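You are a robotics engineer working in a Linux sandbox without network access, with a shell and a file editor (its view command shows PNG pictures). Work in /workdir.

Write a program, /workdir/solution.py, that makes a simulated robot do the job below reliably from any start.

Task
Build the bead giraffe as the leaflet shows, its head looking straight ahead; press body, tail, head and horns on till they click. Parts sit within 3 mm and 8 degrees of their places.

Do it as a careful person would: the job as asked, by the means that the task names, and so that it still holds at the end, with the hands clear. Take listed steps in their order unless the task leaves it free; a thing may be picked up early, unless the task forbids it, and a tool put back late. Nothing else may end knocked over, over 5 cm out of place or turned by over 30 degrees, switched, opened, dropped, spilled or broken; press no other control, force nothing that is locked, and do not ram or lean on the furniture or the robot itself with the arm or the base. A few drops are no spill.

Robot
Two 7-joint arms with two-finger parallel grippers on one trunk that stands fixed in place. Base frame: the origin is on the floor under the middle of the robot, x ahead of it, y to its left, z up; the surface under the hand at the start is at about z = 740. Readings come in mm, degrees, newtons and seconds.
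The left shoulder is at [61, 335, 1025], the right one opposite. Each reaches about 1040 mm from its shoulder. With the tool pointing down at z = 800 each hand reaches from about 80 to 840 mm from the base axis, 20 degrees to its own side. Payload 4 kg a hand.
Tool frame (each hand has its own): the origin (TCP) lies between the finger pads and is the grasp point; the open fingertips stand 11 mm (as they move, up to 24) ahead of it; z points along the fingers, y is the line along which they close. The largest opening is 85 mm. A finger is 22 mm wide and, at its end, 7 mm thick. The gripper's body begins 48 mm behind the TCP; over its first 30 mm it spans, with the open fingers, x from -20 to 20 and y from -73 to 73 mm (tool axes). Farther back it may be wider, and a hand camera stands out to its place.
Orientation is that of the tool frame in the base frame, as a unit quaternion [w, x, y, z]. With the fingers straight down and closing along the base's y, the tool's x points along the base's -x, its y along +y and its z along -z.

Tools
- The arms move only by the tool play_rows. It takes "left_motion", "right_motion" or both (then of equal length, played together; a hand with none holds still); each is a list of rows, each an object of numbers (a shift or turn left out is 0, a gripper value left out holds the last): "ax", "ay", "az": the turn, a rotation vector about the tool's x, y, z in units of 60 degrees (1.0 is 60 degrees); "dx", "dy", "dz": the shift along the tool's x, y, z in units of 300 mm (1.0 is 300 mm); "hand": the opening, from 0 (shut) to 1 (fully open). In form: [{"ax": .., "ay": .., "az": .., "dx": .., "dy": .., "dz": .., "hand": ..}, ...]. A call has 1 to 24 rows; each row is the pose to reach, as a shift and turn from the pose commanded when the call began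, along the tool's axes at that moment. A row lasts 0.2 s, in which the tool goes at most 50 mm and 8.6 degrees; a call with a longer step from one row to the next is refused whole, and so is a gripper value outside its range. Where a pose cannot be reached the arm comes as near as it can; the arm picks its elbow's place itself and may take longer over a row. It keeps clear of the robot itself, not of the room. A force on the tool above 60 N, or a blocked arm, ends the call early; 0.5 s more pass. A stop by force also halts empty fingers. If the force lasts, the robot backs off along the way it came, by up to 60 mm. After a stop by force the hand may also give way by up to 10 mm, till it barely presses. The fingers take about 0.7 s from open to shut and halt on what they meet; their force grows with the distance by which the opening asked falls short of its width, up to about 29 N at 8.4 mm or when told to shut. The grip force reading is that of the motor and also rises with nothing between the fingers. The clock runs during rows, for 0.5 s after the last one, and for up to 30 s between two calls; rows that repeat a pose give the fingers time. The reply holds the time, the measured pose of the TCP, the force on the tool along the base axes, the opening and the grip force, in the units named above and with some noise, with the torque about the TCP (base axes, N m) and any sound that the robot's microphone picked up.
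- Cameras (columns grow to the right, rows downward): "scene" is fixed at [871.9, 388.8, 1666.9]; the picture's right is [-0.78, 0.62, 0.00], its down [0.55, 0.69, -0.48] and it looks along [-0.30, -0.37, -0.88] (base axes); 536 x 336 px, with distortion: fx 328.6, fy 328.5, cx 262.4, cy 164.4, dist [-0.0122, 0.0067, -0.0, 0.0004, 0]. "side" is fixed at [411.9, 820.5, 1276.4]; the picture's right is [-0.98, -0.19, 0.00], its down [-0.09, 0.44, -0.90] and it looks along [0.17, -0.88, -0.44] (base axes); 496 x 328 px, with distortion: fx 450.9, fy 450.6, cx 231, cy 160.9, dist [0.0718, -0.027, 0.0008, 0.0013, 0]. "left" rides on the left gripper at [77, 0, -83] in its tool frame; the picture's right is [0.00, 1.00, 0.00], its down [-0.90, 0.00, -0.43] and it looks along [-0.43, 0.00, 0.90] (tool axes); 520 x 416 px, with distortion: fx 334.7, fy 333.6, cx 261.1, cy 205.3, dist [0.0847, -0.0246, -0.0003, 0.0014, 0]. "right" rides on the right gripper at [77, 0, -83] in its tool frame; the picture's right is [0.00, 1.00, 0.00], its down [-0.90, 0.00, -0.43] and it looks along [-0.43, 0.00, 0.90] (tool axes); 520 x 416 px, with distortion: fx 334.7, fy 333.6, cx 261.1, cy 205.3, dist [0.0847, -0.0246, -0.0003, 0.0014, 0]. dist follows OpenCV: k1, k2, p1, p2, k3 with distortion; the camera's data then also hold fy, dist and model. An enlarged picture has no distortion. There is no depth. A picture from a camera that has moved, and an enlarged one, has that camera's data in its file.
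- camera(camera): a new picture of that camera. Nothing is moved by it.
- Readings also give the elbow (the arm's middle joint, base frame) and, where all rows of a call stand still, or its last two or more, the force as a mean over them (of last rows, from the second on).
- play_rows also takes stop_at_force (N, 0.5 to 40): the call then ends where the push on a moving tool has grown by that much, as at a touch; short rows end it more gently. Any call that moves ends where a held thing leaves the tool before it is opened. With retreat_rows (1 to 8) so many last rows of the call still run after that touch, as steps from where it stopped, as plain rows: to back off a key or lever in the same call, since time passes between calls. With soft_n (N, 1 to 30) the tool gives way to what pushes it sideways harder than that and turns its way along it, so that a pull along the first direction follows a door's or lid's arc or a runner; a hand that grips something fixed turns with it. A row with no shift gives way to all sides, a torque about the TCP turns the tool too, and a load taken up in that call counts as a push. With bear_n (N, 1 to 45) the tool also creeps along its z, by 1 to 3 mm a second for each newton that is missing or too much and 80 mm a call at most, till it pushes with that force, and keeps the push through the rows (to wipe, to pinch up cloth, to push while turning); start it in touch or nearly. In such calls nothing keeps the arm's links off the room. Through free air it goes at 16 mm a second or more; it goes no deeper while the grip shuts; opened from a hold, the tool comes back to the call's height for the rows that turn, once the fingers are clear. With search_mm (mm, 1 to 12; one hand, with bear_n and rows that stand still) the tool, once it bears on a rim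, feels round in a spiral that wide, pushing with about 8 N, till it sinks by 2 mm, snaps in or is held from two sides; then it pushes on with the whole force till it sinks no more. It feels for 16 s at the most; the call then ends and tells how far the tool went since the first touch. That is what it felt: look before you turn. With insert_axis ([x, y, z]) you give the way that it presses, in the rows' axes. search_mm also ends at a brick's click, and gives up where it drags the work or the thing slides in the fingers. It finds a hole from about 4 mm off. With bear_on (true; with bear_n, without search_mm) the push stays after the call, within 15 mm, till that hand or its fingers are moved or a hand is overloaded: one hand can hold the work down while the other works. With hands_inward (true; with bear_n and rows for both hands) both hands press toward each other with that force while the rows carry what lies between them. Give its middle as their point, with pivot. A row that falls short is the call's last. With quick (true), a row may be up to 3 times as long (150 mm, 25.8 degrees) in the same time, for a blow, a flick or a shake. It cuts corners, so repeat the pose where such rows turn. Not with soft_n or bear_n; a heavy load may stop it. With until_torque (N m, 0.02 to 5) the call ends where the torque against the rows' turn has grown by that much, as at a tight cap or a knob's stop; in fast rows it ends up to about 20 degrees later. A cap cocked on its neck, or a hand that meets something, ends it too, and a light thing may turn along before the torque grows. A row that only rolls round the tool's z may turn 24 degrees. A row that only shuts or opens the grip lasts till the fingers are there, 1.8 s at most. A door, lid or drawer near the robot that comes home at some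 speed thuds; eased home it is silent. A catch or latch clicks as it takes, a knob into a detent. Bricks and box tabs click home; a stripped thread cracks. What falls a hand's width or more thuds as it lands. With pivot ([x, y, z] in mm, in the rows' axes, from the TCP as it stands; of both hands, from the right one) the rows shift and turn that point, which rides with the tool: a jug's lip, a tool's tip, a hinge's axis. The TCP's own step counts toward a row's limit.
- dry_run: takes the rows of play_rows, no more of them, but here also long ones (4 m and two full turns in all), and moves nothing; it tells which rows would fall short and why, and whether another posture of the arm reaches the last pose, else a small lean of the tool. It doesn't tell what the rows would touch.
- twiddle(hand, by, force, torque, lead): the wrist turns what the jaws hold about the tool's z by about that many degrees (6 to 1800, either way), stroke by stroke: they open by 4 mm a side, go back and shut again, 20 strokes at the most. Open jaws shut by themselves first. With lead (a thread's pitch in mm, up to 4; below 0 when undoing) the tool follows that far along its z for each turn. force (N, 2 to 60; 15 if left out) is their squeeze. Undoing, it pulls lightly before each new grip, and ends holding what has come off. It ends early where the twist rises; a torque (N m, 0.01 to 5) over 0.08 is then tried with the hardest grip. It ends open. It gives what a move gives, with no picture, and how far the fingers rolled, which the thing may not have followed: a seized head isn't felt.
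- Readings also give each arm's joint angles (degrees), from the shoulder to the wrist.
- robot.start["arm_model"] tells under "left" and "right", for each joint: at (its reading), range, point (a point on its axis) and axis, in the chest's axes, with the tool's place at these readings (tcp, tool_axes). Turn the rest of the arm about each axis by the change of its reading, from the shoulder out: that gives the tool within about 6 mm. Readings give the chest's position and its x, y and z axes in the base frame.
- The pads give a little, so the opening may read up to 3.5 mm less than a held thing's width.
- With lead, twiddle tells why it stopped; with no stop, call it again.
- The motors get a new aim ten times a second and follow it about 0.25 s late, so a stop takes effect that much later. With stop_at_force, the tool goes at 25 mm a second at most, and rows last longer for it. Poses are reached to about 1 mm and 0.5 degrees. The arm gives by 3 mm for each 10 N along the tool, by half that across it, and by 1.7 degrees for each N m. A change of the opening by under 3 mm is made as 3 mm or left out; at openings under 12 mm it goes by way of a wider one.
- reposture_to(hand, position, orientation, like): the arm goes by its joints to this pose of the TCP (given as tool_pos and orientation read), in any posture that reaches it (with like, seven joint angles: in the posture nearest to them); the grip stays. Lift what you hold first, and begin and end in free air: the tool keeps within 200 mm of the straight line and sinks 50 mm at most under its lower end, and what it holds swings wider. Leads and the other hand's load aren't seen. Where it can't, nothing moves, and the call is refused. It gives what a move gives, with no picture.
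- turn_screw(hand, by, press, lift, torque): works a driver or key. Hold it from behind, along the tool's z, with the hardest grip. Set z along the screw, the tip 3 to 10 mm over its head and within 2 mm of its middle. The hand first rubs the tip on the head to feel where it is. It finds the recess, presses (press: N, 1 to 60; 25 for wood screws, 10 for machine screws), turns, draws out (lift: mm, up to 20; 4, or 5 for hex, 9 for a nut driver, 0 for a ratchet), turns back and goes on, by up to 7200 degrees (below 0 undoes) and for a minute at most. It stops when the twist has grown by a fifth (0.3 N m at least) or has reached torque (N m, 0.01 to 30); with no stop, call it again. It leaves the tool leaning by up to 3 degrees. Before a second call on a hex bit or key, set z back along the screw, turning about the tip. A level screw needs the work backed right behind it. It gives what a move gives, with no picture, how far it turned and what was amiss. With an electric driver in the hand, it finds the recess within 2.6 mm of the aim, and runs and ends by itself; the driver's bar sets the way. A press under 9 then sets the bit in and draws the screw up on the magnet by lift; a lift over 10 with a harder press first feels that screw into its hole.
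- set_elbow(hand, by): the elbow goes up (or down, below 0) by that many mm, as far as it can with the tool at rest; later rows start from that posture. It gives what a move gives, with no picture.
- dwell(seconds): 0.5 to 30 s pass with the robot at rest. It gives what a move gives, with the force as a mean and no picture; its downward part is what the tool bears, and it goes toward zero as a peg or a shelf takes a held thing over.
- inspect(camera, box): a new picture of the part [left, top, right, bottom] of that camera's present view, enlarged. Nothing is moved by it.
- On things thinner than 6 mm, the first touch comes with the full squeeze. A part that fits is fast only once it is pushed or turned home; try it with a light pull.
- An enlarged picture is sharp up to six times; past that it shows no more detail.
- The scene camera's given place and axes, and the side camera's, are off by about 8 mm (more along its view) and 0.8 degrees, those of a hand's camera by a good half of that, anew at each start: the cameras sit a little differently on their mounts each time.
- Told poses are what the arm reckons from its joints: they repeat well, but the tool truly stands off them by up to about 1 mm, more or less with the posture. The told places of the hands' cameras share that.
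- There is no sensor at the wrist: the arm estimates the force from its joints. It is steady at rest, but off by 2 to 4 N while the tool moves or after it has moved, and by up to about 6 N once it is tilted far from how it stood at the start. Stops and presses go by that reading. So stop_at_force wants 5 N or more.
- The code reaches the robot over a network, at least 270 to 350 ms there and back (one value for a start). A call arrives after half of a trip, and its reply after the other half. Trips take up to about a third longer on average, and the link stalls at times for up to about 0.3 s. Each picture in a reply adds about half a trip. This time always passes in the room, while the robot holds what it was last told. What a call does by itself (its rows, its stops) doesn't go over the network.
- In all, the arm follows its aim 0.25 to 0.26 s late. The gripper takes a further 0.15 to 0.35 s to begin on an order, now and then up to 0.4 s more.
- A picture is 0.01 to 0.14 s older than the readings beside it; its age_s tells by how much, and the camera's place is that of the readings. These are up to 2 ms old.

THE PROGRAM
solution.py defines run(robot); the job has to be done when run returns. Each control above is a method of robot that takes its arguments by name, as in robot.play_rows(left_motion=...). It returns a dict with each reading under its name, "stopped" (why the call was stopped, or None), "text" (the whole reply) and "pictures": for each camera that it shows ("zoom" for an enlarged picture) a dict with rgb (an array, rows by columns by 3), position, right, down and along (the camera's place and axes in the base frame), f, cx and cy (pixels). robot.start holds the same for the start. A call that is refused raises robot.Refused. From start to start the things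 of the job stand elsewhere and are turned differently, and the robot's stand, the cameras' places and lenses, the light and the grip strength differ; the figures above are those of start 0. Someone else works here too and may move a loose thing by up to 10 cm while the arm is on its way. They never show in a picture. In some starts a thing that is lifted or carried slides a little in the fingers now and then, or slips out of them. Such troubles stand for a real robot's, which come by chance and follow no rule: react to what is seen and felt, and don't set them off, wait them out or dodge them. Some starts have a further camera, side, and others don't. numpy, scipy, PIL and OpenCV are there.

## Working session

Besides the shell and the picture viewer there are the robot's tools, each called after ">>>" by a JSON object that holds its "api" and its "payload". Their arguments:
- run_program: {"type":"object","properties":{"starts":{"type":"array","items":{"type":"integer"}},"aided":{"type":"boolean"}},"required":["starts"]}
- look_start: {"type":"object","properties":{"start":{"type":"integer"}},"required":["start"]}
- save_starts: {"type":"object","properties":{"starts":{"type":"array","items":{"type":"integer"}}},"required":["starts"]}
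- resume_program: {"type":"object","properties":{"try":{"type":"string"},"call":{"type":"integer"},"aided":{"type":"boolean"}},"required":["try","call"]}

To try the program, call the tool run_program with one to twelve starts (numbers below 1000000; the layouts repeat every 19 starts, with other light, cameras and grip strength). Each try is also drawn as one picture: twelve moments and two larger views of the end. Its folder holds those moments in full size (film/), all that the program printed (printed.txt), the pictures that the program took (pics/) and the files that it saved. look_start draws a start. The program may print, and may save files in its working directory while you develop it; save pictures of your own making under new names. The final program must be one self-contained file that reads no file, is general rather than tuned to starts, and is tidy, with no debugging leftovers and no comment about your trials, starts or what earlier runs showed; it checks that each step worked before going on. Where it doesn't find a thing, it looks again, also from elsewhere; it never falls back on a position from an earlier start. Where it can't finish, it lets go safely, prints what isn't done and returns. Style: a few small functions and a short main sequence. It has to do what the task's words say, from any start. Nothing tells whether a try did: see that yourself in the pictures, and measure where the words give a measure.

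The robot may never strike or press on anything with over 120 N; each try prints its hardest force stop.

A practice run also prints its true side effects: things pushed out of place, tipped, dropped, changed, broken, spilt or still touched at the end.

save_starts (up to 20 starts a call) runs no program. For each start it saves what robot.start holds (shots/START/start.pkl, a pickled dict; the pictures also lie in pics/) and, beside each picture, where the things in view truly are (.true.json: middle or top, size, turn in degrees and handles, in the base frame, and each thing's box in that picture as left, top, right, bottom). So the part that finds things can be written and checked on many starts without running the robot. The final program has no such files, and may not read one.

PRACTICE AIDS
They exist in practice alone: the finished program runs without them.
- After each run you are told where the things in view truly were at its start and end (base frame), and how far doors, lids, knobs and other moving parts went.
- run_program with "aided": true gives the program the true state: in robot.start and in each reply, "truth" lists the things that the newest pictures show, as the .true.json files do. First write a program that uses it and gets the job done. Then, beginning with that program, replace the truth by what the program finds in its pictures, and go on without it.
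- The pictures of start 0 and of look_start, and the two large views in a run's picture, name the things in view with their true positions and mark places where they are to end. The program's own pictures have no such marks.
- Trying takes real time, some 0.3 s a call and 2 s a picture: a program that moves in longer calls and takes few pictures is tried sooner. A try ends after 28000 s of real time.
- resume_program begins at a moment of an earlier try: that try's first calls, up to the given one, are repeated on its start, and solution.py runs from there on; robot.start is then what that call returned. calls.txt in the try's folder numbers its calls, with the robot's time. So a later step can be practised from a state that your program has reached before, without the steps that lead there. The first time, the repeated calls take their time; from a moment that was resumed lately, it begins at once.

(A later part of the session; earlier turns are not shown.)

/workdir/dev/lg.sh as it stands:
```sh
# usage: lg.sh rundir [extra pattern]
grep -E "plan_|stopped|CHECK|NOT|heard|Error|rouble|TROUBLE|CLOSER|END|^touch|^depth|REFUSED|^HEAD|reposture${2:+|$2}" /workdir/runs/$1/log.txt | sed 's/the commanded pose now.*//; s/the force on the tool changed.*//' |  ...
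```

```bash
cd /workdir && sed -n '/^741\|CHECKPOINT 741/,$p' runs/029_start31/log.txt | cut -c1-230 | head -90; ls runs/029_start31
```

```text
741 inspect recover>look_again>survey 
giraffe base[399.  -48.1 750. ] y-160.8 t0.0 s0.53 missing {}
    orange[496.6  29.  748. ] y-2.8 t0.0 s0.76
    orange[656.1  54.3 754. ] y4.8 t0.0 s0.79
    orange[617.  -33.5 754. ] y18.9 t0.0 s0.80
    yellow[784.  -77.5 754. ] y14.1 t0.0 s0.77
    yellow[ 520.4 -195.6  754. ] y-2.5 t0.0 s0.88
    yellow[445.   63.5 748. ] y17.0 t0.0 s0.78
    tail[ 714.2 -395.2  748.9] y-158.1 t84.1 s0.60
    block[ 613.7 -262.2  754. ] y-0.1 t0.0 s0.74
    head[ 619.6 -159.8  760. ] y164.8 t0.0 s0.70
    horn[ 599.4 -413.2  746.1] y86.3 t89.7 s0.64
    horn[ 524.5 -325.   754.8] y-103.8 t75.1 s0.64
left [-0.9  0.4 -0. ] [ 3.8 -3.2  4.3] [ 0.   0.5 -0.2]
right [ 0.9 -0.4  0. ] [0.1 2.1 9.6] [-0.1 -0.5  0.3]
CHECKPOINT 741 looked
742 t1390 press>spread>grip r 3 [ 418.5 -519.6 1000.1] F [ 1.6  0.7 -0.8] o 0.0 
744 t1395 build>press>travel r 20 [401.4 -47.  927.4] F [-6.  -6.9 33.5] o 0.0 heard: snap
745 t1396 build>press>travel r 1 [402.8 -46.8 926.7] F [ 2.5 -1.1 -0.2] o 5.7 stops so far: 1, the hardest at 69 N|stopped in row 1 (right hand): the force on the tool passed its limit at 69 N (the readings are from after the stop
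TROUBLE the right arm was stopped: stopped in row 1 (right hand): the force on the tool passed its limit at 69 N (the readings are from after the stop); the commanded pose is now the measured one
747 t1402 orbit>visit>travel r 20 [382.9 -70.3 957.3] F [1.  0.5 0.1] o 0.0 stops so far: 1, the hardest at 69 N
748 t1406 orbit>visit>travel r 20 [361.2 -95.1 956.8] F [ 1.4  0.  -0.4] o 0.0 stops so far: 1, the hardest at 69 N
749 inspect orbit>zoom>zoom 
751 t1412 orbit>visit>travel r 18 [480.3 -37.6 956.1] F [ 1.   0.7 -0.7] o 0.0 stops so far: 1, the hardest at 69 N
752 inspect orbit>zoom>zoom 
754 t1418 orbit>visit>travel r 20 [ 377.9  -74.8 1036.8] F [ 2.  -0.6 -0.8] o 0.0 stops so far: 1, the hardest at 69 N
755 t1422 orbit>visit>travel r 14 [330.  -92.2 948.5] F [ 1.5 -0.1 -0.6] o 0.0 stops so far: 1, the hardest at 69 N
756 inspect orbit>zoom>zoom 
758 t1428 orbit>visit>travel r 20 [425.7 -39.2 970.2] F [ 0.5 -1.8  0.9] o 0.0 stops so far: 1, the hardest at 69 N
759 t1429 orbit>visit>travel r 1 [426.9 -39.6 970.5] F [ 1.  -1.5  1.2] o 0.0 stops so far: 1, the hardest at 69 N
760 inspect orbit>zoom>zoom 
CLOSER [403.7 -47.2 926.7] 260 out ['orange[496.6  29.  748. ] y-2.8 t0.0 s0.76', 'yellow[445.   63.5 748. ] y17.0 t0.0 s0.78'] in ['orange[496.5  28.6 748. ] y-4.8 t0.0 s0.75', 'yellow[445.3  63.7 748. ] y16.8 t0.0 s0.90']
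761 inspect seen>zoom>zoom 
  fit seen body[399.2 -46.7 839.5] y-161.4 t0.1 s0.00 moved [0.1 1.4 0. ] [ 0.1 -0.1 -0.6] match 0.77
CHECKPOINT 761 9 body
  plan_mount cpu0 r c1.1 w20 tip[-2.9  0.  12.8] lean54/30 b62 tail[ 714.2 -395.2  748.9] y-158.1 t84.1 s0.60
762 t1432 pick>spread>grip r 3 [426.8 -39.6 970.4] F [ 1.  -1.5  1.2] o 36.8 stops so far: 1, the hardest at 69 N
764 t1438 mount>pick>travel r 20 [ 656.5 -386.5  935.3] F [ 0.9  0.3 -0.3] o 36.8 stops so far: 1, the hardest at 69 N
765 t1440 mount>pick>travel r 6 [ 656.3 -386.6  796.8] F [ 0.5 -1.  -0.6] o 36.8 stops so far: 1, the hardest at 69 N
766 inspect pick>zoom>zoom 
  fit pick tail[ 713.4 -396.8  748.9] y173.1 t84.1 s0.60 moved [-0.8 -1.6 -0. ] [0. 0. 1.] match 0.67
767 t1443 mount>pick>glide r 6 [ 681.2 -392.4  778.9] F [ 1.1 -0.8 -0.5] o 36.8 stops so far: 1, the hardest at 69 N
768 t1446 mount>pick>feel r 9 [ 700.2 -395.   765.3] F [ 1.   0.6 -0.5] o 36.8 stops so far: 1, the hardest at 69 N
769 t1448 mount>pick>grip r 3 [ 700.1 -395.   765.1] F [ 1.   0.6 -0.4] o 20.4 stops so far: 1, the hardest at 69 N
770 t1450 mount>pick>glide r 7 [ 700.5 -394.9  790.1] F [ 0.6  0.1 -2.4] o 20.4 stops so far: 1, the hardest at 69 N
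772 t1458 engage>approach>travel r 20 [ 521.  -140.3  936.9] F [ 2.8 -0.9  0.2] o 20.4 stops so far: 1, the hardest at 69 N
773 t1459 engage>approach>travel r 6 [470.4 -70.3 935.8] F [ 1.3 -1.  -1.8] o 20.4 right hand out of reach, approached as far as the arm can: row 3 (row 3: joint 6, 7 at its end (1 is at the shoulder); short by 6.0 mm and 1.0 degr
TROUBLE the right arm fell short
774 t1461 recover>empty_hands>grip r 3 [469.9 -70.3 935.6] F [ 0.8 -0.6 -0.4] o 20.4 stops so far: 1, the hardest at 69 N
775 dry park>travel>in_reach right hand would fall short: row 1, 2 (row 1: joint 6, 7 at its end (1 is at the shoulder); short by 115.0 mm and 0.0 degrees; another posture of the arm reaches the last pose)
776 dry park>travel>in_reach right hand would fall short: row 1, 2, 3 (row 1: joint 6, 7 at its end (1 is at the shoulder); short by 92.0 mm and 0.0 degrees; another posture of the arm reaches the last pose)
777 dry park>travel>in_reach right hand would fall short: row 1, 2, 3, 4, 5, 6, 7 (row 1: joint 6, 7 at its end (1 is at the shoulder); short by 115.0 mm and 0.0 degrees; another posture of the arm reaches the last pose)
778 dry park>travel>in_reach right hand would fall short: row 1, 2, 3, 4, 5, 6, 7, 8 (row 1: joint 6, 7 at its end (1 is at the shoulder); short by 92.0 mm and 0.0 degrees; another posture of the arm reaches the last pose)
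779 dry park>travel>in_reach right hand would fall short: row 1, 2 (row 1: joint 6, 7 at its end (1 is at the shoulder); short by 82.0 mm and 0.0 degrees; another posture of the arm reaches the last pose)
TROUBLE the right arm found no way back
780 t1464 recover>empty_hands>grip r 3 [469.9 -70.3 935.6] F [ 0.7 -0.6 -0.4] o 20.4 stops so far: 1, the hardest at 69 N
781 dry park>travel>in_reach right hand would fall short: row 1, 2 (row 1: joint 6, 7 at its end (1 is at the shoulder); short by 115.0 mm and 0.0 degrees; another posture of the arm reaches the last pose)
782 dry park>travel>in_reach right hand would fall short: row 1, 2, 3 (row 1: joint 6, 7 at its end (1 is at the shoulder); short by 92.0 mm and 0.0 degrees; another posture of the arm reaches the last pose)
783 dry park>travel>in_reach right hand would fall short: row 1, 2, 3, 4, 5, 6, 7 (row 1: joint 6, 7 at its end (1 is at the shoulder); short by 115.0 mm and 0.0 degrees; another posture of the arm reaches the last pose)
784 dry park>travel>in_reach right hand would fall short: row 1, 2, 3, 4, 5, 6, 7, 8 (row 1: joint 6, 7 at its end (1 is at the shoulder); short by 92.0 mm and 0.0 degrees; another posture of the arm reaches the last pose)
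785 dry park>travel>in_reach right hand would fall short: row 1, 2 (row 1: joint 6, 7 at its end (1 is at the shoulder); short by 82.0 mm and 0.0 degrees; another posture of the arm reaches the last pose)
TROUBLE the right arm found no way back
786 t1468 recover>empty_hands>grip r 3 [469.9 -70.3 935.6] F [ 0.7 -0.7 -0.4] o 20.4 stops so far: 1, the hardest at 69 N
787 dry park>travel>in_reach right hand would fall short: row 1, 2 (row 1: joint 6, 7 at its end (1 is at the shoulder); short by 115.0 mm and 0.0 degrees; another posture of the arm reaches the last pose)
788 dry park>travel>in_reach right hand would fall short: row 1, 2, 3 (row 1: joint 6, 7 at its end (1 is at the shoulder); short by 92.0 mm and 0.0 degrees; another posture of the arm reaches the last pose)
789 dry park>travel>in_reach right hand would fall short: row 1, 2, 3, 4, 5, 6, 7 (row 1: joint 6, 7 at its end (1 is at the shoulder); short by 115.0 mm and 0.0 degrees; another posture of the arm reaches the last pose)
790 dry park>travel>in_reach right hand would fall short: row 1, 2, 3, 4, 5, 6, 7, 8 (row 1: joint 6, 7 at its end (1 is at the shoulder); short by 92.0 mm and 0.0 degrees; another posture of the arm reaches the last pose)
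791 dry park>travel>in_reach right hand would fall short: row 1, 2 (row 1: joint 6, 7 at its end (1 is at the shoulder); short by 82.0 mm and 0.0 degrees; another posture of the arm reaches the last pose)
TROUBLE the right arm found no way back
792 t1472 recover>empty_hands>grip r 3 [469.9 -70.3 935.6] F [ 0.6 -0.7 -0.4] o 20.4 stops so far: 1, the hardest at 69 N
793 dry park>travel>in_reach right hand would fall short: row 1, 2 (row 1: joint 6, 7 at its end (1 is at the shoulder); short by 115.0 mm and 0.0 degrees; another posture of the arm reaches the last pose)
794 dry park>travel>in_reach right hand would fall short: row 1, 2, 3 (row 1: joint 6, 7 at its end (1 is at the shoulder); short by 92.0 mm and 0.0 degrees; another posture of the arm reaches the last pose)
795 dry park>travel>in_reach right hand would fall short: row 1, 2, 3, 4, 5, 6, 7 (row 1: joint 6, 7 at its end (1 is at the shoulder); short by 115.0 mm and 0.0 degrees; another posture of the arm reaches the last pose)
796 dry park>travel>in_reach right hand would fall short: row 1, 2, 3, 4, 5, 6, 7, 8 (row 1: joint 6, 7 at its end (1 is at the shoulder); short by 92.0 mm and 0.0 degrees; another posture of the arm reaches the last pose)
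797 dry park>travel>in_reach right hand would fall short: row 1, 2 (row 1: joint 6, 7 at its end (1 is at the shoulder); short by 82.0 mm and 0.0 degrees; another posture of the arm reaches the last pose)
TROUBLE the right arm found no way back
798 t1475 recover>empty_hands>grip r 3 [469.9 -70.3 935.6] F [ 0.6 -0.6 -0.4] o 20.4 stops so far: 1, the hardest at 69 N
799 dry park>travel>in_reach right hand would fall short: row 1, 2 (row 1: joint 6, 7 at its end (1 is at the shoulder); short by 115.0 mm and 0.0 degrees; another posture of the arm reaches the last pose)
800 dry park>travel>in_reach right hand would fall short: row 1, 2, 3 (row 1: joint 6, 7 at its end (1 is at the shoulder); short by 92.0 mm and 0.0 degrees; another posture of the arm reaches the last pose)
801 dry park>travel>in_reach right hand would fall short: row 1, 2, 3, 4, 5, 6, 7 (row 1: joint 6, 7 at its end (1 is at the shoulder); short by 115.0 mm and 0.0 degrees; another posture of the arm reaches the last pose)
802 dry park>travel>in_reach right hand would fall short: row 1, 2, 3, 4, 5, 6, 7, 8 (row 1: joint 6, 7 at its end (1 is at the shoulder); short by 92.0 mm and 0.0 degrees; another posture of the arm reaches the last pose)
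803 dry park>travel>in_reach right hand would fall short: row 1, 2 (row 1: joint 6, 7 at its end (1 is at the shoulder); short by 82.0 mm and 0.0 degrees; another posture of the arm reaches the last pose)
TROUBLE the right arm found no way back
CHECKPOINT 803 9 tail
804 t1479 withdraw>empty_hands>grip r 3 [469.9 -70.3 935.6] F [ 0.6 -0.7 -0.4] o 20.4 stops so far: 1, the hardest at 69 N
805 dry park>travel>in_reach right hand would fall short: row 1, 2 (row 1: joint 6, 7 at its end (1 is at the shoulder); short by 115.0 mm and 0.0 degrees; another posture of the arm reaches the last pose)
806 dry park>travel>in_reach right hand would fall short: row 1, 2, 3 (row 1: joint 6, 7 at its end (1 is at the shoulder); short by 92.0 mm and 0.0 degrees; another posture of the arm reaches the last pose)
807 dry park>travel>in_reach right hand would fall short: row 1, 2, 3, 4, 5, 6, 7 (row 1: joint 6, 7 at its end (1 is at the shoulder); short by 115.0 mm and 0.0 degrees; another posture of the arm reaches the last pose)
808 dry park>travel>in_reach right hand would fall short: row 1, 2, 3, 4, 5, 6, 7, 8 (row 1: joint 6, 7 at its end (1 is at the shoulder); short by 92.0 mm and 0.0 degrees; another posture of the arm reaches the last pose)
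809 dry park>travel>in_reach right hand would fall short: row 1, 2 (row 1: joint 6, 7 at its end (1 is at the shoulder); short by 82.0 mm and 0.0 degrees; another posture of the arm reaches the last pose)
calls.txt
cp160.pkl
cp273.pkl
cp302.pkl
cp331.pkl
cp362.pkl
cp391.pkl
cp422.pkl
cp455.pkl
cp490.pkl
cp519.pkl
cp741.pkl
cp761.pkl
cp803.pkl
dump
film
film.png
log.txt
ov
pics
printed.txt
solution.py
```

```bash
cd /workdir && cat src/60_world.py
```

```text
# ---------------------------------------------------------------- the table and what is on it

STOCK = Counter(body=1, block=1, head=1, hoof=4, leg=4, orange=3, yellow=3, horn=2, tail=1)
SURVEY = [(330, 460, 10), (520, 460, 10), (680, 440, 10), (660, 130, 10), (520, 130, 10), (330, 130, 10),
          (420, 180, 190), (570, 180, 190), (720, 180, 190), (720, 500, 190), (570, 520, 190), (420, 520, 190)]
TILES = [(0, 0, 325, 260), (195, 0, 520, 260)]
BASE_VIEWS = [(200, 28, 0), (290, 0, 0), (200, 0, 0), (110, 0, 0), (110, 28, 0), (20, 0, 15), (20, 28, -10)]
SURE, LIKELY, DOUBTFUL = 0.6, 0.4, 0.25


class World:
    def __init__(self, robot):
        self.arms = [Arm(robot, self, side) for side in ('left', 'right')]
        self.furniture = [Thing('unseen', pose(), [box((150, -700, 600), (1200, 700, TABLE + 150))]),
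                          Thing('unseen', pose((800, 0, TABLE), turn(-55 * Y)), [box((0, -700, -300), (450, 700, 0))])]
        self.giraffe, self.built, self.loose = None, [], []
        self.busy, self.calibrated = self.arms[0], False
        self.clicked = False  # whether the part that was put on last has been heard to click
        self.fixed = {'base'}  # what is not moved out of the way; the block may be, but only once

    @property
    def supports(self):
        return [self.furniture[1]] + [self.giraffe] * (self.giraffe is not None)

    def things(self):
        return self.loose + [self.giraffe] * (self.giraffe is not None)

    def obstacles(self):
        return self.furniture + self.things()

    def around(self, thing):
        return [other for other in self.things() if other is not thing and other.distance(thing.centre) < 150]

    def missing(self):
        return STOCK - Counter(thing.kind for thing in self.loose + self.built)

    def remove(self, thing):
        if thing is self.giraffe:
            self.giraffe = None
        else:
            self.loose.remove(thing)

    def add(self, thing):
        if thing.kind == 'base':
            self.giraffe = settle(thing, self.supports[:1], 8)
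        else:
            self.loose.append(settle(thing, self.supports, 8))
            self.fixed |= {thing.kind} & {'block'}

    def model(self, steps):
        """The giraffe as it is after these steps."""
        parts = [solid.shifted(step.seat) for step in steps for solid in SHAPES[step.kind]]
        return Thing('base', self.giraffe.pose, SHAPES['base'] + parts)

    def record(self, steps):
        self.built, self.giraffe = steps, self.model(steps)

    def use(self, arm):
        """Gets an arm ready, and the other one out of its way."""
        self.arms[arm is self.arms[0]].park()
        if arm.wound():
            arm.park()
        self.busy = arm
        return arm

    # -- taking pictures

    def survey(self, arm):
        """Pictures of the arm's side of the table."""
        views, side = [], self.use(arm).outward[1]
        for x, y, spin in SURVEY:
            places = [np.array([x, y * side, z]) for z in (1000, 1060)]
            if arm.visit(pose(p, arm.leaning(spin * side, lean + 18 * (x > 700), p)) for p in places for lean in range(0, 40, 6)):
                views += [arm.picture(tile) for tile in TILES]
        return views

    def orbit(self, arm, place, size, reach, angles):
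        """Pictures of a place, one for each spin, lean and angle aside that the arm can take."""
        side = self.use(arm).outward[1]
        return [arm.zoom(place, size) for spin, lean, aside in angles
                if arm.visit(arm.viewpoint(arm.leaning(spin * side, tilt, place), place, far, 12, aside)
                             for far in (reach, reach + 70) for tilt in range(lean, 50, 7))]

    def look_over(self):
        """Calibrates the hand cameras and finds furniture, base and parts."""
        views = []
        for arm in self.arms:
            arm.correction = np.eye(4)
            own = self.survey(arm)
            arm.white = white_of(own)
            views += [view.develop() for view in own]
        base, furniture, places = find_base(views, SHAPES['base']), find_furniture(views), []
        for arm in self.arms:
            close = self.orbit(arm, base.centre + 37 * Z, 150, 270, BASE_VIEWS)
            base = calibrate(arm, base, close, furniture[1:2]) if len(close) > 2 else None
            if not base or match(base, close) < LIKELY:
                raise Trouble('the base was not seen well')
            places.append(base.centre)
        if np.linalg.norm(places[0] - places[1]) > 6:
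            raise Trouble('the base has moved')
        for arm, place in zip(self.arms, places):
            arm.offset = np.mean(places, 0) - place
            arm.aim = shifted(arm.aim, arm.offset)
        self.furniture, self.giraffe = find_furniture(views), base.at(shifted(base.pose, arm.offset))
        self.calibrated = True
        self.take_stock(views)

    def look_again(self):
        """Finds the giraffe and the loose parts anew."""
        views = [view for arm in self.arms for view in self.survey(arm)]
        guesses = [find_base(views, SHAPES['base'])] if self.giraffe is None else [self.giraffe, find_base(views, self.giraffe.shape)]
        found = max((recognise([guess], views, [], self.supports[:1]) for guess in guesses), key=lambda thing: thing.score)
        if found.score < DOUBTFUL:
            raise Trouble('the giraffe is not in sight')
        self.giraffe = settle(found, self.supports[:1])
        self.take_stock(views)

    def look_at_giraffe(self):
        views = self.orbit(self.busy, self.giraffe.centre + 37 * Z, 170, 270, BASE_VIEWS[2::2])
        found = recognise([self.giraffe], views, self.loose, self.supports[:1])
        if found.score < LIKELY:
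            raise Trouble('the base is not where it was')
        self.giraffe = settle(found, self.supports[:1])

    def look_closer(self, place, size=130):
        place = np.r_[place[:2], MAT + 10]
        arm = min(self.arms, key=lambda arm: np.linalg.norm(arm.shoulder - place))
        views = self.orbit(arm, place, size, 170 + size / 2, [(10, 20, 0), (70, 0, -15), (190, 0, 0), (250, 15, 15)])
        self.interpret(views, place[:2] + [[-0.6 * size], [0.6 * size]])

    # -- making sense of them

    def footprints(self, views, area):
        near = [thing for thing in self.things() if np.abs(thing.centre[:2] - area.mean(0)).max() < np.ptp(area, axis=0).max() / 2 + 150]
        return Footprints(views, area, near, self.supports, self.furniture)

    def adopt(self, guesses, views, least):
        """Adds the best of the guesses to the loose things, if the views confirm it and its place is free."""
        thing = recognise(guesses, views, self.things(), self.supports)
        if thing and thing.score > least and all(other.distance(thing.centre) > 2 for other in self.obstacles()):
            self.loose.append(settle(thing, self.supports))

    def interpret(self, views, area):
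        """Checks the known things in an area against new views, and looks for further ones."""
        for thing in list(self.loose):
            if (np.clip(thing.centre[:2], *area) == thing.centre[:2]).all() and len(best_views(views, thing.centre, 3)) > 2:
                self.loose.remove(thing)
                self.adopt([thing], views, SURE if thing.kind in SMALL else LIKELY)
        for kind in ('body', 'block', 'head'):
            if self.missing()[kind]:
                self.adopt(self.footprints(views, area).guesses([kind], area.mean(0), np.inf), views, LIKELY)
        for spot in self.footprints(views, area).spots():
            prints = self.footprints(best_views(views, spot, 9), spot[:2] + [[-48], [48]])
            self.adopt(prints.guesses(SMALL, spot, 14), views, LIKELY)

    def take_stock(self, views):
        """Interprets a survey, and looks closer at doubtful things and, while parts are missing, at unexplained spots."""
        self.interpret(views, AREA)
        for thing in list(self.loose):
            if thing in self.loose and thing.kind in SMALL and thing.score < SURE:
                self.look_closer(thing.centre)
        visited = [np.zeros(3)]
        while self.missing() and len(visited) < 12:
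            spots = [spot for spot in self.footprints(views, AREA).spots() if np.linalg.norm(visited - spot, axis=1).min() > 30]
            if not spots:
                break
            visited.append(spots[0])
            self.look_closer(spots[0])
```

```bash
cd /workdir && grep -n "depth body" -A14 runs/029_start31/log.txt | cut -c1-260; sed -n '770,776p' runs/029_start31/calls.txt | cut -c1-200; grep "^773" runs/029_start31/log.txt | cut -c1-900; cat dev/h.py
```

```text
1219:depth body (0, 0) 7.8 7.8
1220-628 t1214 build>mount>feel r 6 [418.2 -42.8 854.5] F [ 1.3 -0.4  2.5] o 54.0 
1221-629 t1215 build>mount>glide r 2 [418.1 -42.8 854.6] F [ 1.4 -0.1  0.6] o 54.0 
1222-630 t1217 mount>let_go>grip r 3 [418.1 -42.8 854.7] F [ 1.4 -0.1  0.1] o 64.5 
1223-631 t1219 build>mount>glide r 7 [418.1 -43.2 890.7] F [ 1.   0.6 -1.6] o 64.5 
1224-632 t1221 press>spread>grip r 3 [418.1 -43.3 890.5] F [ 1.   0.6 -1.7] o 0.0 
1225-634 t1227 build>press>travel r 20 [404.5 -47.9 911.8] F [ 1.1 -1.8  1.5] o 0.0 
1226-635 t1228 build>press>travel r 1 [404.6 -48.  911.8] F [ 0.9 -1.9  1.3] o 0.0 
1227-636 inspect sight_giraffe>zoom>zoom 
1228-  fit sight_giraffe base[397.6 -45.1 750. ] y-157.7 t0.0 s0.00 moved [-3.2  4.6  0. ] [-0.  -0.   1.5] match 0.24
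1229-TROUBLE the giraffe is not where it was
1230-638 t1234 use>park>travel r 20 [ 368.6 -250.  1059.7] F [ 0.   0.5 -0.5] o 0.0 
1231-639 t1238 use>park>travel r 14 [ 329.6 -469.4 1060.4] F [ 1.  -0.7  0.7] o 0.0 
1232-640 reposture_to survey>use>park 
1233-642 t1249 survey>visit>travel l 19 [331.2 459.6 999.7] F [-1.7  0.6  0.4] o 28.8 
770 1450.4 s play_rows
771 1450.9 s dry_run
772 1457.5 s play_rows
773 1459.1 s play_rows
774 1460.7 s play_rows
775 1461.1 s dry_run
776 1461.5 s dry_run
773 t1459 engage>approach>travel r 6 [470.4 -70.3 935.8] F [ 1.3 -1.  -1.8] o 20.4 right hand out of reach, approached as far as the arm can: row 3 (row 3: joint 6, 7 at its end (1 is at the shoulder); short by 6.0 mm and 1.0 degrees)|stops so far: 1, the hardest at 69 N
import pickle, sys, time, os, traceback
np.set_printoptions(precision=1, suppress=True, linewidth=200)
cv2.setNumThreads(1)
LOG = None
def log(*a):
    global LOG
    LOG = LOG or open('log.txt', 'w')
    print(*a, file=LOG, flush=True)
class Proxy:
    def __init__(s, robot, n=0):
        s.robot, s.n, s.start, s.Refused, s.last = robot, n, robot.start, robot.Refused, robot.start
    def __getattr__(s, name):
        def f(**k):
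            st = [x.name for x in traceback.extract_stack()[:-1] if x.name not in ('call', 'follow', 'picture', '<listcomp>', '<genexpr>', 'wrapped')]
            st = st[st.index('run') + 1:] if 'run' in st else st
            try: r = getattr(s.robot, name)(**k)
            except s.Refused as e:
                s.n += 1; log(s.n, 'REFUSED', name, '>'.join(st[-3:]), e); raise
            s.n += 1
            if name == 'play_rows':
                side = 'left' if 'left_motion' in k else 'right'
                extra = [l for l in r['text'].split('\n') if l and not l.startswith(('time', 'left_', 'right_', 'chest', 'truth', 'left joints', 'right joints'))]
                log(s.n, 't%.0f' % r['time'], '>'.join(st[-3:]), side[0], len(k[side + '_motion']), np.array(r[side + '_tool_pos']), 'F', np.array(r[side + '_contact_force']), 'o', r[side + '_opening'], '|'.join(extra)[:260])
                s.last = r
            elif name == 'dry_run':
                if 'fall short' in r['text']: log(s.n, 'dry', '>'.join(st[-3:]), r['text'][:200].replace('\n', ' '))
            else: log(s.n, name, '>'.join(st[-3:]), r['text'][:0])
            if r.get('truth'): s.truth = r['truth']
            return r
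        return f
def pack(t):
    if t is None: return None
    return (t.kind, t.pose, t.score, None if t.shape is SHAPES.get(t.kind) else [(s.points, s.colour, s.lathed, s.normal, s.weight, s.fur) for s in t.shape])
def unpack(d):
    if d is None: return None
    t = Thing(d[0], d[1], d[3] and [Solid(*s) for s in d[3]]); t.score = d[2]; return t
ARM_KEYS = 'offset aim readings mount lens correction white source tried width'.split()
def save(world, tag):
    n = world.arms[0].robot.n
    d = dict(n=n, tag=tag, furniture=list(map(pack, world.furniture)), giraffe=pack(world.giraffe), loose=list(map(pack, world.loose)),
             built=[STEPS.index(s) for s in world.built], misc={k: getattr(world, k) for k in ('fixed', 'clicked', 'calibrated')}, busy=world.arms.index(world.busy), start={k: v for k, v in START.items() if k != 'truth'},
             arms=[{**{k: getattr(a, k) for k in ARM_KEYS}, 'load': pack(a.load), 'reading': {k: v for k, v in a.reading.items() if k != 'pictures'}} for a in world.arms])
    pickle.dump(d, open(f'cp{n}.pkl', 'wb')); log('CHECKPOINT', n, tag)
def restore(robot, path):
    global START
    d = pickle.load(open(path, 'rb')); START = d['start']
    p = Proxy(robot, d['n']) if robot else Proxy(type('R', (), dict(start=START, Refused=Exception)), d['n'])
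    p.start = START; w = World(p)
    w.furniture, w.giraffe, w.loose = list(map(unpack, d['furniture'])), unpack(d['giraffe']), list(map(unpack, d['loose']))
    w.built = [STEPS[i] for i in d['built']]; w.__dict__.update(d.get('misc', dict(calibrated=True))); w.busy = w.arms[d.get('busy', 1)]
    for a, s in zip(w.arms, d['arms']):
        a.__dict__.update(s); a.load = unpack(s['load'])
    return w
def fresh(robot):
    global START
    START = robot.start
    return World(Proxy(robot))
def tilt(t): return angle(t.pose[:3, 2], Z)
def yaw(t): return np.degrees(np.arctan2(t.pose[1, 0], t.pose[0, 0]))
def show(t): return f'{t.kind}{t.centre} y{yaw(t):.1f} t{tilt(t):.1f} s{t.score:.2f}'
def desc(m):
    if not m or not m.arm: return 'NONE'
    G = m.grip.pose; mid = point(G, [0, 0, fingertip(m.grip.width)])
    return f"{m.arm.side[0]} c{m.cost:.1f} w{m.grip.width:.0f} tip{mid} lean{angle(m.take[:3,2],-Z):.0f}/{angle(m.put[:3,2],-Z):.0f} b{angle(point(G,m.arm.mount[:3,3]),Z):.0f} {show(m.part)}"
def overlay(view, things, others=(), name=''):
    im = np.clip(view.rgb * 1.3 / view.arm.white, 0, 255).astype(np.uint8)
    for t in things:
        E = edges_of(t, view, 1.5, others)
        for p, o, s, w in zip(view.project(E.place)[0], E.offset, E.strength, E.weight):
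            if w > 0: cv2.circle(im, (int(round(p[0])), int(round(p[1]))), 1, (0, 0, 255) if s > .3 and abs(o) < .6 else (255, 0, 255), -1)
    os.makedirs('ov', exist_ok=True)
    cv2.imwrite(f'ov/{view.n:04d}{name}.jpg', im[..., ::-1])
_picture = Arm.picture
def picture(self, box):
    v = _picture(self, box); v.n = self.robot.n; return v
Arm.picture = picture
_fit = fit
def fit(thing, views, reaches, *a, **k):
    t = _fit(thing, views, reaches, *a, **k)
    caller = sys._getframe(1).f_code.co_name
    if len(views) == 1 and caller not in ('judged', '<lambda>', '<genexpr>', '<listcomp>', 'find_base'):
        others = k.get('others', a[2] if len(a) > 2 else ())
        d = inverse(thing.pose) @ t.pose
        log('  fit', caller, show(t), 'moved', (t.centre - thing.centre).round(2), turn_of(t.pose[:3, :3] @ thing.pose[:3, :3].T), 'match %.2f' % match(t, views, others))
        overlay(views[0], [t], others)
    return t
def spy(name, after=None):
    f = globals()[name]
    def wrapped(*a, **k):
        t = time.process_time(); r = f(*a, **k)
        if after: log('  ' + name, 'cpu%.0f' % (time.process_time() - t), after(r, *a))
        return r
    globals()[name] = wrapped
spy('plan_mount', lambda r, *a: desc(r))
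spy('plan_shift', lambda r, *a: desc(r))
def report(world):
    log('giraffe', show(world.giraffe), 'missing', dict(world.missing()))
    for t in world.loose: log('   ', show(t))
    for a in world.arms: log(a.side, a.offset, a.correction[:3, 3], turn_of(a.correction[:3, :3]).round(2))
_persist = persist
def persist(world, task, *a):
    if task is build and a[0] in world.built: return None
    if task is prepare and world.built: return None
    if task is build and len(world.built) >= UNTIL: return Trouble('stop')
    r = _persist(world, task, *a)
    if task in (build, prepare) and world.giraffe: save(world, f'{len(world.built)} {a[0].kind if a else "prepared"}')
    return r
_take_stock = World.take_stock
def take_stock(self, views):
    _take_stock(self, views); report(self); save(self, 'looked')
World.take_stock = take_stock
_look_closer = World.look_closer
def look_closer(self, place, size=130):
    before = list(self.loose); _look_closer(self, place, size)
    log('CLOSER', place, size, 'out', [show(t) for t in before if t not in self.loose], 'in', [show(t) for t in self.loose if t not in before])
World.look_closer = look_closer
def run(robot):
    t0 = time.time()
    world = restore(robot, RESUME) if RESUME else fresh(robot)
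    try:
        faults = [*assemble(world), persist(world, withdraw)]
        print('; '.join(f'Not done: {fault}' for fault in faults if fault) or 'The giraffe is built.')
    except Exception:
        log(traceback.format_exc()); print(traceback.format_exc()[-300:])
    import resource
    log('END real', round(time.time() - t0), 'cpu', round(time.process_time()), 'MB', resource.getrusage(0).ru_maxrss // 1000)
def true_of(arm, t):
    c = point(t.pose, [0, 0, 72.5]) if t.kind == 'body' else t.centre
    near = [x for x in getattr(arm.robot, '__dict__', {}).get('truth', []) if np.linalg.norm(np.array(x['centre']) - c) < 15]
    return near and (np.array(near[0]['centre']) - c, near[0]['tilt'], near[0]['yaw'])
_zoom = Arm.zoom
def zoom(self, target, size):
    self.last = _zoom(self, target, size); return self.last
Arm.zoom = zoom
_sight_load = sight_load
def sight_load(world, arm, step):
    before = arm.load
    try: _sight_load(world, arm, step)
    finally:
        v = arm.last; H = arm.pose; ax = np.c_[np.cross(H[:3, 1], Z), H[:3, 1], Z]
        mouth = (np.subtract(step.mates, step.seat) - step.entry * Z).mean(0)
        tb, ta = true_of(arm, before.at(H @ before.pose)), true_of(arm, arm.held(H))
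        log('LOAD', step.kind, v.n, 'mouth', ((point(H @ arm.load.pose, mouth) - point(H @ before.pose, mouth)) @ ax).round(1),
            'turn', (turn_of((H @ arm.load.pose)[:3, :3] @ (H @ before.pose)[:3, :3].T) @ ax).round(1), 'm %.2f' % match(arm.held(H), [v]),
            *(('true-before', tb[0] @ ax, 'after', ta[0] @ ax, 'tilt', tb[1], 'est %.1f' % tilt(arm.held(H))) if tb and ta else ()))
        os.makedirs('dump', exist_ok=True)
        pickle.dump(dict(rgb=v.rgb, told=v.told, f=v.f, centre=v.centre, H=H, opening=arm.opening, white=arm.white, correction=arm.correction, offset=arm.offset, before=pack(before), after=pack(arm.load),
                         giraffe=pack(world.giraffe), step=STEPS.index(step), truth=tb), open(f'dump/{v.n:04d}.pkl', 'wb'))
```

```bash
cd /workdir && bash dev/lg.sh 029_start33 | tail -50; cat src/20_shapes.py
```

```text
4 reposture_to survey>use>park 
57 reposture_to survey>use>park 
136 reposture_to orbit>use>park 
CHECKPOINT 160 looked
CHECKPOINT 160 0 prepared
  plan_mount cpu0 r c0.1 w21 tip[0.  0.  3.5] lean0/0 b35 hoof[411.    4.5 748. ] y-0.4 t0.0 s0.82
164 reposture_to pick>use>park 
depth hoof (0, 0) 11.3 11.3
CHECKPOINT 191 1 hoof
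  plan_mount cpu0 l c0.1 w21 tip[0.  0.  3.5] lean0/0 b35 hoof[444.4 101.6 748. ] y-3.4 t0.0 s0.75
depth hoof (0, 0) 11.1 11.1
CHECKPOINT 220 2 hoof
  plan_mount cpu0 l c0.1 w21 tip[0.  0.  3.5] lean0/0 b35 hoof[588.3 132.1 754. ] y2.9 t0.0 s0.80
depth hoof (0, 0) 10.7 10.7
CHECKPOINT 246 3 hoof
  plan_shift cpu1 r c0.7 w21 tip[0.8 0.  3.6] lean16/10 b45 hoof[ 450.2 -117.6  751.8] y11.4 t26.4 s0.78
  plan_mount cpu0 r c0.1 w21 tip[0.  0.  3.5] lean0/0 b35 hoof[ 420.4 -119.8  748. ] y-60.2 t0.0 s0.78
270 reposture_to pick>use>park 
281 t522 engage>approach>travel r 20 [518.5 -61.6 903.4] F [-1.9 -1.  -0.4] o 0.0 heard: thud|stopped in row 19 (right hand): the held thing left the tool; the commanded pose is now the meas
TROUBLE the hoof slipped
CLOSER [519.1 -61.7 903.4] 260 out ['orange[611.2  10.2 754. ] y10.9 t0.0 s0.84', 'orange[528.2  52.  754. ] y2.2 t0.0 s0.80'] in ['orange[611.3  10.3 754. ] y-1.8 t0.0 s0.85', 'orange[528.3
299 reposture_to survey>use>park 
CLOSER [794.  30. 740.] 130 out ['body[773.2 -22.8 770.6] y-89.9 t76.6 s0.64'] in ['body[773.6 -22.3 770.6] y-90.0 t77.0 s0.61']
CLOSER [ 710. -156.  746.] 130 out ['head[ 703.1 -178.   760. ] y179.5 t0.0 s0.62', 'leg[ 745.9 -131.7  768.5] y-17.7 t0.0 s0.82'] in ['head[ 703.6 -177.7  760. ] y179.7 t0.0 s0.73', 'leg[ 7
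CHECKPOINT 434 looked
TROUBLE no hoof is in sight
CLOSER [794.  30. 740.] 130 out ['body[773.2 -22.7 770.5] y-90.0 t76.6 s0.65'] in ['body[773.5 -22.4 770.4] y-90.1 t77.1 s0.60']
CLOSER [ 710. -156.  746.] 130 out ['head[ 703.3 -177.8  760. ] y179.3 t0.0 s0.62', 'leg[ 746.1 -131.7  768.5] y-16.0 t0.0 s0.83'] in ['head[ 703.4 -177.7  760. ] y179.8 t0.0 s0.73', 'leg[ 7
CHECKPOINT 572 looked
TROUBLE no hoof is in sight
680 reposture_to orbit>use>park 
CLOSER [794.  30. 740.] 130 out ['body[773.3 -22.9 770.6] y-89.9 t76.6 s0.64'] in ['body[773.4 -22.3 770.5] y-90.1 t76.9 s0.62']
CLOSER [ 707. -156.  746.] 130 out ['head[ 703.2 -178.2  760. ] y179.5 t0.0 s0.59', 'leg[ 746.  -132.   768.5] y-33.1 t0.0 s0.83'] in ['head[ 703.4 -177.8  760. ] y179.9 t0.0 s0.73', 'leg[ 7
CHECKPOINT 711 looked
TROUBLE no hoof is in sight
CLOSER [794.  30. 740.] 130 out ['body[773.2 -22.8 770.7] y-89.9 t76.6 s0.64'] in ['body[773.6 -22.5 770.7] y-90.1 t77.2 s0.58']
CLOSER [ 710. -156.  746.] 130 out ['head[ 703.1 -178.1  760. ] y179.5 t0.0 s0.58', 'leg[ 746.  -131.8  768.5] y-21.4 t0.0 s0.83'] in ['head[ 703.6 -177.8  760. ] y179.8 t0.0 s0.73', 'leg[ 7
CHECKPOINT 849 looked
TROUBLE no hoof is in sight
CLOSER [794.  30. 740.] 130 out ['body[773.2 -22.9 770.6] y-89.9 t76.7 s0.64'] in ['body[773.4 -22.5 770.5] y-90.1 t77.0 s0.61']
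CLOSER [ 710. -156.  746.] 130 out ['head[ 703.2 -178.   760. ] y179.2 t0.0 s0.61', 'leg[ 746.  -132.   768.5] y-35.9 t0.0 s0.83'] in ['head[ 703.5 -177.7  760. ] y179.8 t0.0 s0.74', 'leg[ 7
CHECKPOINT 987 looked
TROUBLE no hoof is in sight
CHECKPOINT 987 3 hoof
END real 1173 cpu 106 MB 284
# ---------------------------------------------------------------- shapes

WARM, YELLOW, RED, WOOD, GREEN, GREY, PALE, DARK = range(8)


class Solid:
    """A convex solid, or with a normal a flat mark on a face; colour names the channel that shows it."""

    def __init__(self, points, colour, lathed=False, normal=None, weight=1.0, fur=0.0):
        self.points, self.colour, self.lathed, self.normal = points, colour, lathed, normal
        self.weight, self.fur = weight, fur
        self.middle, self.half = (points.max(0) + points.min(0)) / 2, np.ptp(points, axis=0) / 2

    def shifted(self, offset):
        return Solid(self.points + offset, self.colour, self.lathed, self.normal, self.weight, self.fur)

    def distance(self, points):
        """Signed distance of points to the box or cylinder around the solid."""
        q = np.abs(points - self.middle)
        if self.lathed:
            q = np.stack([np.hypot(q[..., 0], q[..., 1]), q[..., 2]], -1)
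        q = q - self.half[-q.shape[-1]:]
        return np.linalg.norm(np.maximum(q, 0), axis=-1) + np.minimum(q.max(-1), 0)

    def entry(self, origin, rays):
        """How far rays from an origin run before they enter that box or cylinder; infinite if they miss it."""
        start = origin - self.middle
        with np.errstate(all='ignore'):
            middle, half = -start / rays, self.half / np.abs(rays)
            if self.lathed:
                slope = (rays[:, :2] ** 2).sum(1, keepdims=True)
                middle[:, :2] = -rays[:, :2] @ start[:2, None] / slope
                half[:, :2] = np.sqrt(middle[:, :2] ** 2 - (start[:2] @ start[:2] - self.half[0] ** 2) / slope)
            near, far = (middle - half).max(1), (middle + half).min(1)
            return np.where((near < far) & (far > 0), near, np.inf)

    def skin(self, spacing, pad=0.0):
        """Points on the surface, as rows of x, y, z and a safety pad."""
        axes = [np.linspace(-1, 1, int(2 * h / spacing) + 2) for h in self.half]
        grid = np.stack(np.meshgrid(*axes), -1).reshape(-1, 3)
        grid = grid[np.abs(grid).max(1) > 0.999]
        if self.lathed:
            grid[:, :2] = unit(grid[:, :2]) * np.abs(grid[:, :2]).max(1, keepdims=True)
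        return np.c_[self.middle + grid * self.half, np.full(len(grid), pad)]


def lathe(profile, colour, x=0, y=0, **more):
    a = np.radians(np.arange(0, 360, 12))
    rings = [np.c_[x + r * np.cos(a), y + r * np.sin(a), np.full(len(a), z)] for r, z in profile]
    return Solid(np.concatenate(rings), colour, True, **more)


def box(low, high, colour=DARK, chamfer=0, **more):
    low, high = np.array(low, float), np.array(high, float)
    signs = np.array(list(itertools.product((-1, 1), repeat=3)))
    corners = [(low + high) / 2 + signs * ((high - low) / 2 - chamfer * (1 - e)) for e in np.eye(3)]
    return Solid(np.concatenate(corners), colour, **more)


def hole(r, x, y, z, facing=1):
    return lathe([(r, z)], DARK, x, y, normal=facing * Z)


def rod(x, y, foot, top):
    return lathe([(3, foot), (3, top - 1), (2, top)], WOOD, x, y)


def pin():
    return lathe([(1.9, -PIN), (2.5, 0.6 - PIN), (2.5, 0)], WOOD)


def bead(r, height, colour):
    barrel = [(r - 0.9, 0), (r - 0.15, 3), (r - 0.15, height - 3), (r - 0.9, height)]
    return [lathe(barrel, colour), hole(3.35, 0, 0, height - 0.8), hole(3.35, 0, 0, 0.8, -1)]


def ear(side):
    outline = [(-28, 10, 18), (-28, 10, 24), (-34, 13.5, 16), (-34, 13.5, 26), (-44, 19, 22)]
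    return Solid(np.array([(x, side * (y + t), z) for x, y, z in outline for t in (-1, 1)], float), RED, weight=0.0)


PIN = 9.3
LEG_RODS = [(33, 19), (33, -19), (-33, 14), (-33, -14)]
NECK_ROD, TAIL_HOLE, HORN_HOLES, NECK_SOCKET = (33, 0), (-39, 0), [(-13, 10), (-13, -10)], (-13, 0)
BALL = [(9 * np.cos(a), 19.7 + 9 * np.sin(a)) for a in np.linspace(-1.5, 1.5, 13)]
SHAPES = {
    'base': [box((-69.7, -49.6, 0), (69.7, 49.6, 20), GREEN, 2, weight=0.3)]
            + [rod(x, y, 20, 94) for x, y in LEG_RODS]
            + [lathe([(2.4, 20)], YELLOW, 56.1, y, normal=Z) for y in (-25, 25)],
    'hoof': bead(10.5, 16, RED),
    'leg': bead(9, 45, YELLOW),
    'orange': bead(12, 16, RED),
    'yellow': bead(12, 16, YELLOW),
    'body': [box((-50.9, -27, 0), (50.9, 27, 36), WARM, 2.7), rod(*NECK_ROD, 36, 145), hole(2.7, *TAIL_HOLE, 36)]
            + [hole(3.3, x, y, 0, -1) for x, y in LEG_RODS],
    'head': [box((-28.8, -17.7, 0), (28.8, 17.7, 28), WARM, 2.4), box((11.7, -17.7, 0), (28.8, 17.7, 28), RED, 2.4),
             ear(1), ear(-1), hole(3.2, *NECK_SOCKET, 0, -1)] + [hole(2.7, x, y, 28) for x, y in HORN_HOLES],
    'horn': [lathe([(4.5, 9.5), (6.1, 12.4), (6.1, 19), (4.2, 21.6), (0.5, 22.8)], RED),
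             lathe([(4, 0), (4, 9.5)], RED), pin()],
    'tail': [lathe(BALL, RED, weight=0.5, fur=2.3), lathe([(4.5, 0), (4.5, 10)], YELLOW), pin()],
    'block': [box((-65, -20, 0), (65, 20, 16), WARM, 1, weight=0.3)] + [hole(2.9, x, 0, 16) for x in (-45, 0, 45)],
}
BEADS, PEGS = ('hoof', 'leg', 'orange', 'yellow'), ('horn', 'tail')
SMALL = BEADS + PEGS


class Thing:
    """Solids at a pose; the first of them is its bulk. The score tells how well pictures confirmed it."""

    def __init__(self, kind, T, shape=None):
        self.kind, self.pose, self.shape, self.score = kind, T, shape or SHAPES[kind], 0.0
        self.solids = [s for s in self.shape if s.normal is None]
        self.bulk = self.solids[0]

    @property
    def centre(self):
        return point(self.pose, self.bulk.middle)

    def at(self, T):
        thing = copy.copy(self)
        thing.pose = T
        return thing

    def corners(self):
        return apply(self.pose, np.concatenate([s.points for s in self.solids]))

    def skin(self, spacing=7):
        points = np.concatenate([s.skin(spacing) for s in self.solids])
        return np.c_[apply(self.pose, points[:, :3]), points[:, 3]]

    def distance(self, points):
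        local = apply(inverse(self.pose), points)
        return np.min([s.distance(local) for s in self.solids], axis=0)


def entries(things, origin, rays):
    """For each solid of the things, the solid and where rays from an origin enter it."""
    for thing in things:
        start, local = point(inverse(thing.pose), origin), rays @ thing.pose[:3, :3]
        for solid in thing.solids:
            yield solid, solid.entry(start, local)


def in_sight(points, eye, things):
    depths = np.linalg.norm(points - eye, axis=1)
    return np.all([entry > depths - 2.5 for _, entry in entries(things, eye, unit(points - eye))], axis=0)


def fingertip(opening):
    """How far the fingertips stand ahead of the TCP."""
    return np.sqrt(57.15 ** 2 - (opening / 2 - 5.7) ** 2) - 33.0


def finger_solids(opening):
    """Pad, fingertip, link and knuckle of one finger, then of the other, in the tool frame."""
    y, tip = opening / 2, fingertip(opening)
    finger = [box((-11, y, tip - 37.5), (11, y + 7.5, tip)),
              box((-7, y + 7, tip - 42), (7, y + 13, tip - 6)),
              box((-14, y + 3, tip - 58), (14, y + 31, tip - 40)),
              box((-19, y * 0.6 + 4, -98), (19, 64 + y / 5, tip - 58))]
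    return finger + [Solid(solid.points * [1, -1, 1], DARK) for solid in finger]


def hand_skin(opening, pads=True, cache={}):
    """Points on the hand and wrist in the tool frame."""
    key = round(opening), pads
    if key not in cache:
        fingers = zip(finger_solids(key[0]), (5, 7, 10, 16) * 2, (0, 1, 2, 4) * 2)
        cache[key] = np.concatenate([solid.skin(spacing, pad) for solid, spacing, pad in fingers if pads or pad] + [
            box((-15, -25, -98), (15, 25, -48)).skin(10, 2),
            lathe([(39, -145), (39, -96)], DARK).skin(18, 6),
            box((-58, -20, -120), (-36, 20, -78)).skin(16, 6),
            box((36, -15, -122), (102, 15, -74)).skin(16, 8),
            box((40, -48, -178), (92, 48, -148)).skin(24, 12),
            lathe([(48, -355), (48, -145)], DARK).skin(32, 18)])
    return cache[key]


def clearance(poses, points, things, most=30.0):
    """For each pose, the least gap between the padded points and the things."""
    where = apply(np.reshape(poses, (-1, 4, 4)), points[:, :3])
    flat, pads = where.reshape(-1, 3), np.tile(points[:, 3], len(where))
    gaps = np.full(len(flat), most)
    for thing in things:
        corners = thing.corners()
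        low, high = corners.min(0) - most, corners.max(0) + most
        near = np.flatnonzero(flat[:, 2] < high[2])
        near = near[((flat[near] > low) & (flat[near] < high)).all(1)]
        if len(near):
            gaps[near] = np.minimum(gaps[near], thing.distance(flat[near]) - pads[near])
    return gaps.reshape(len(where), -1).min(1)
```

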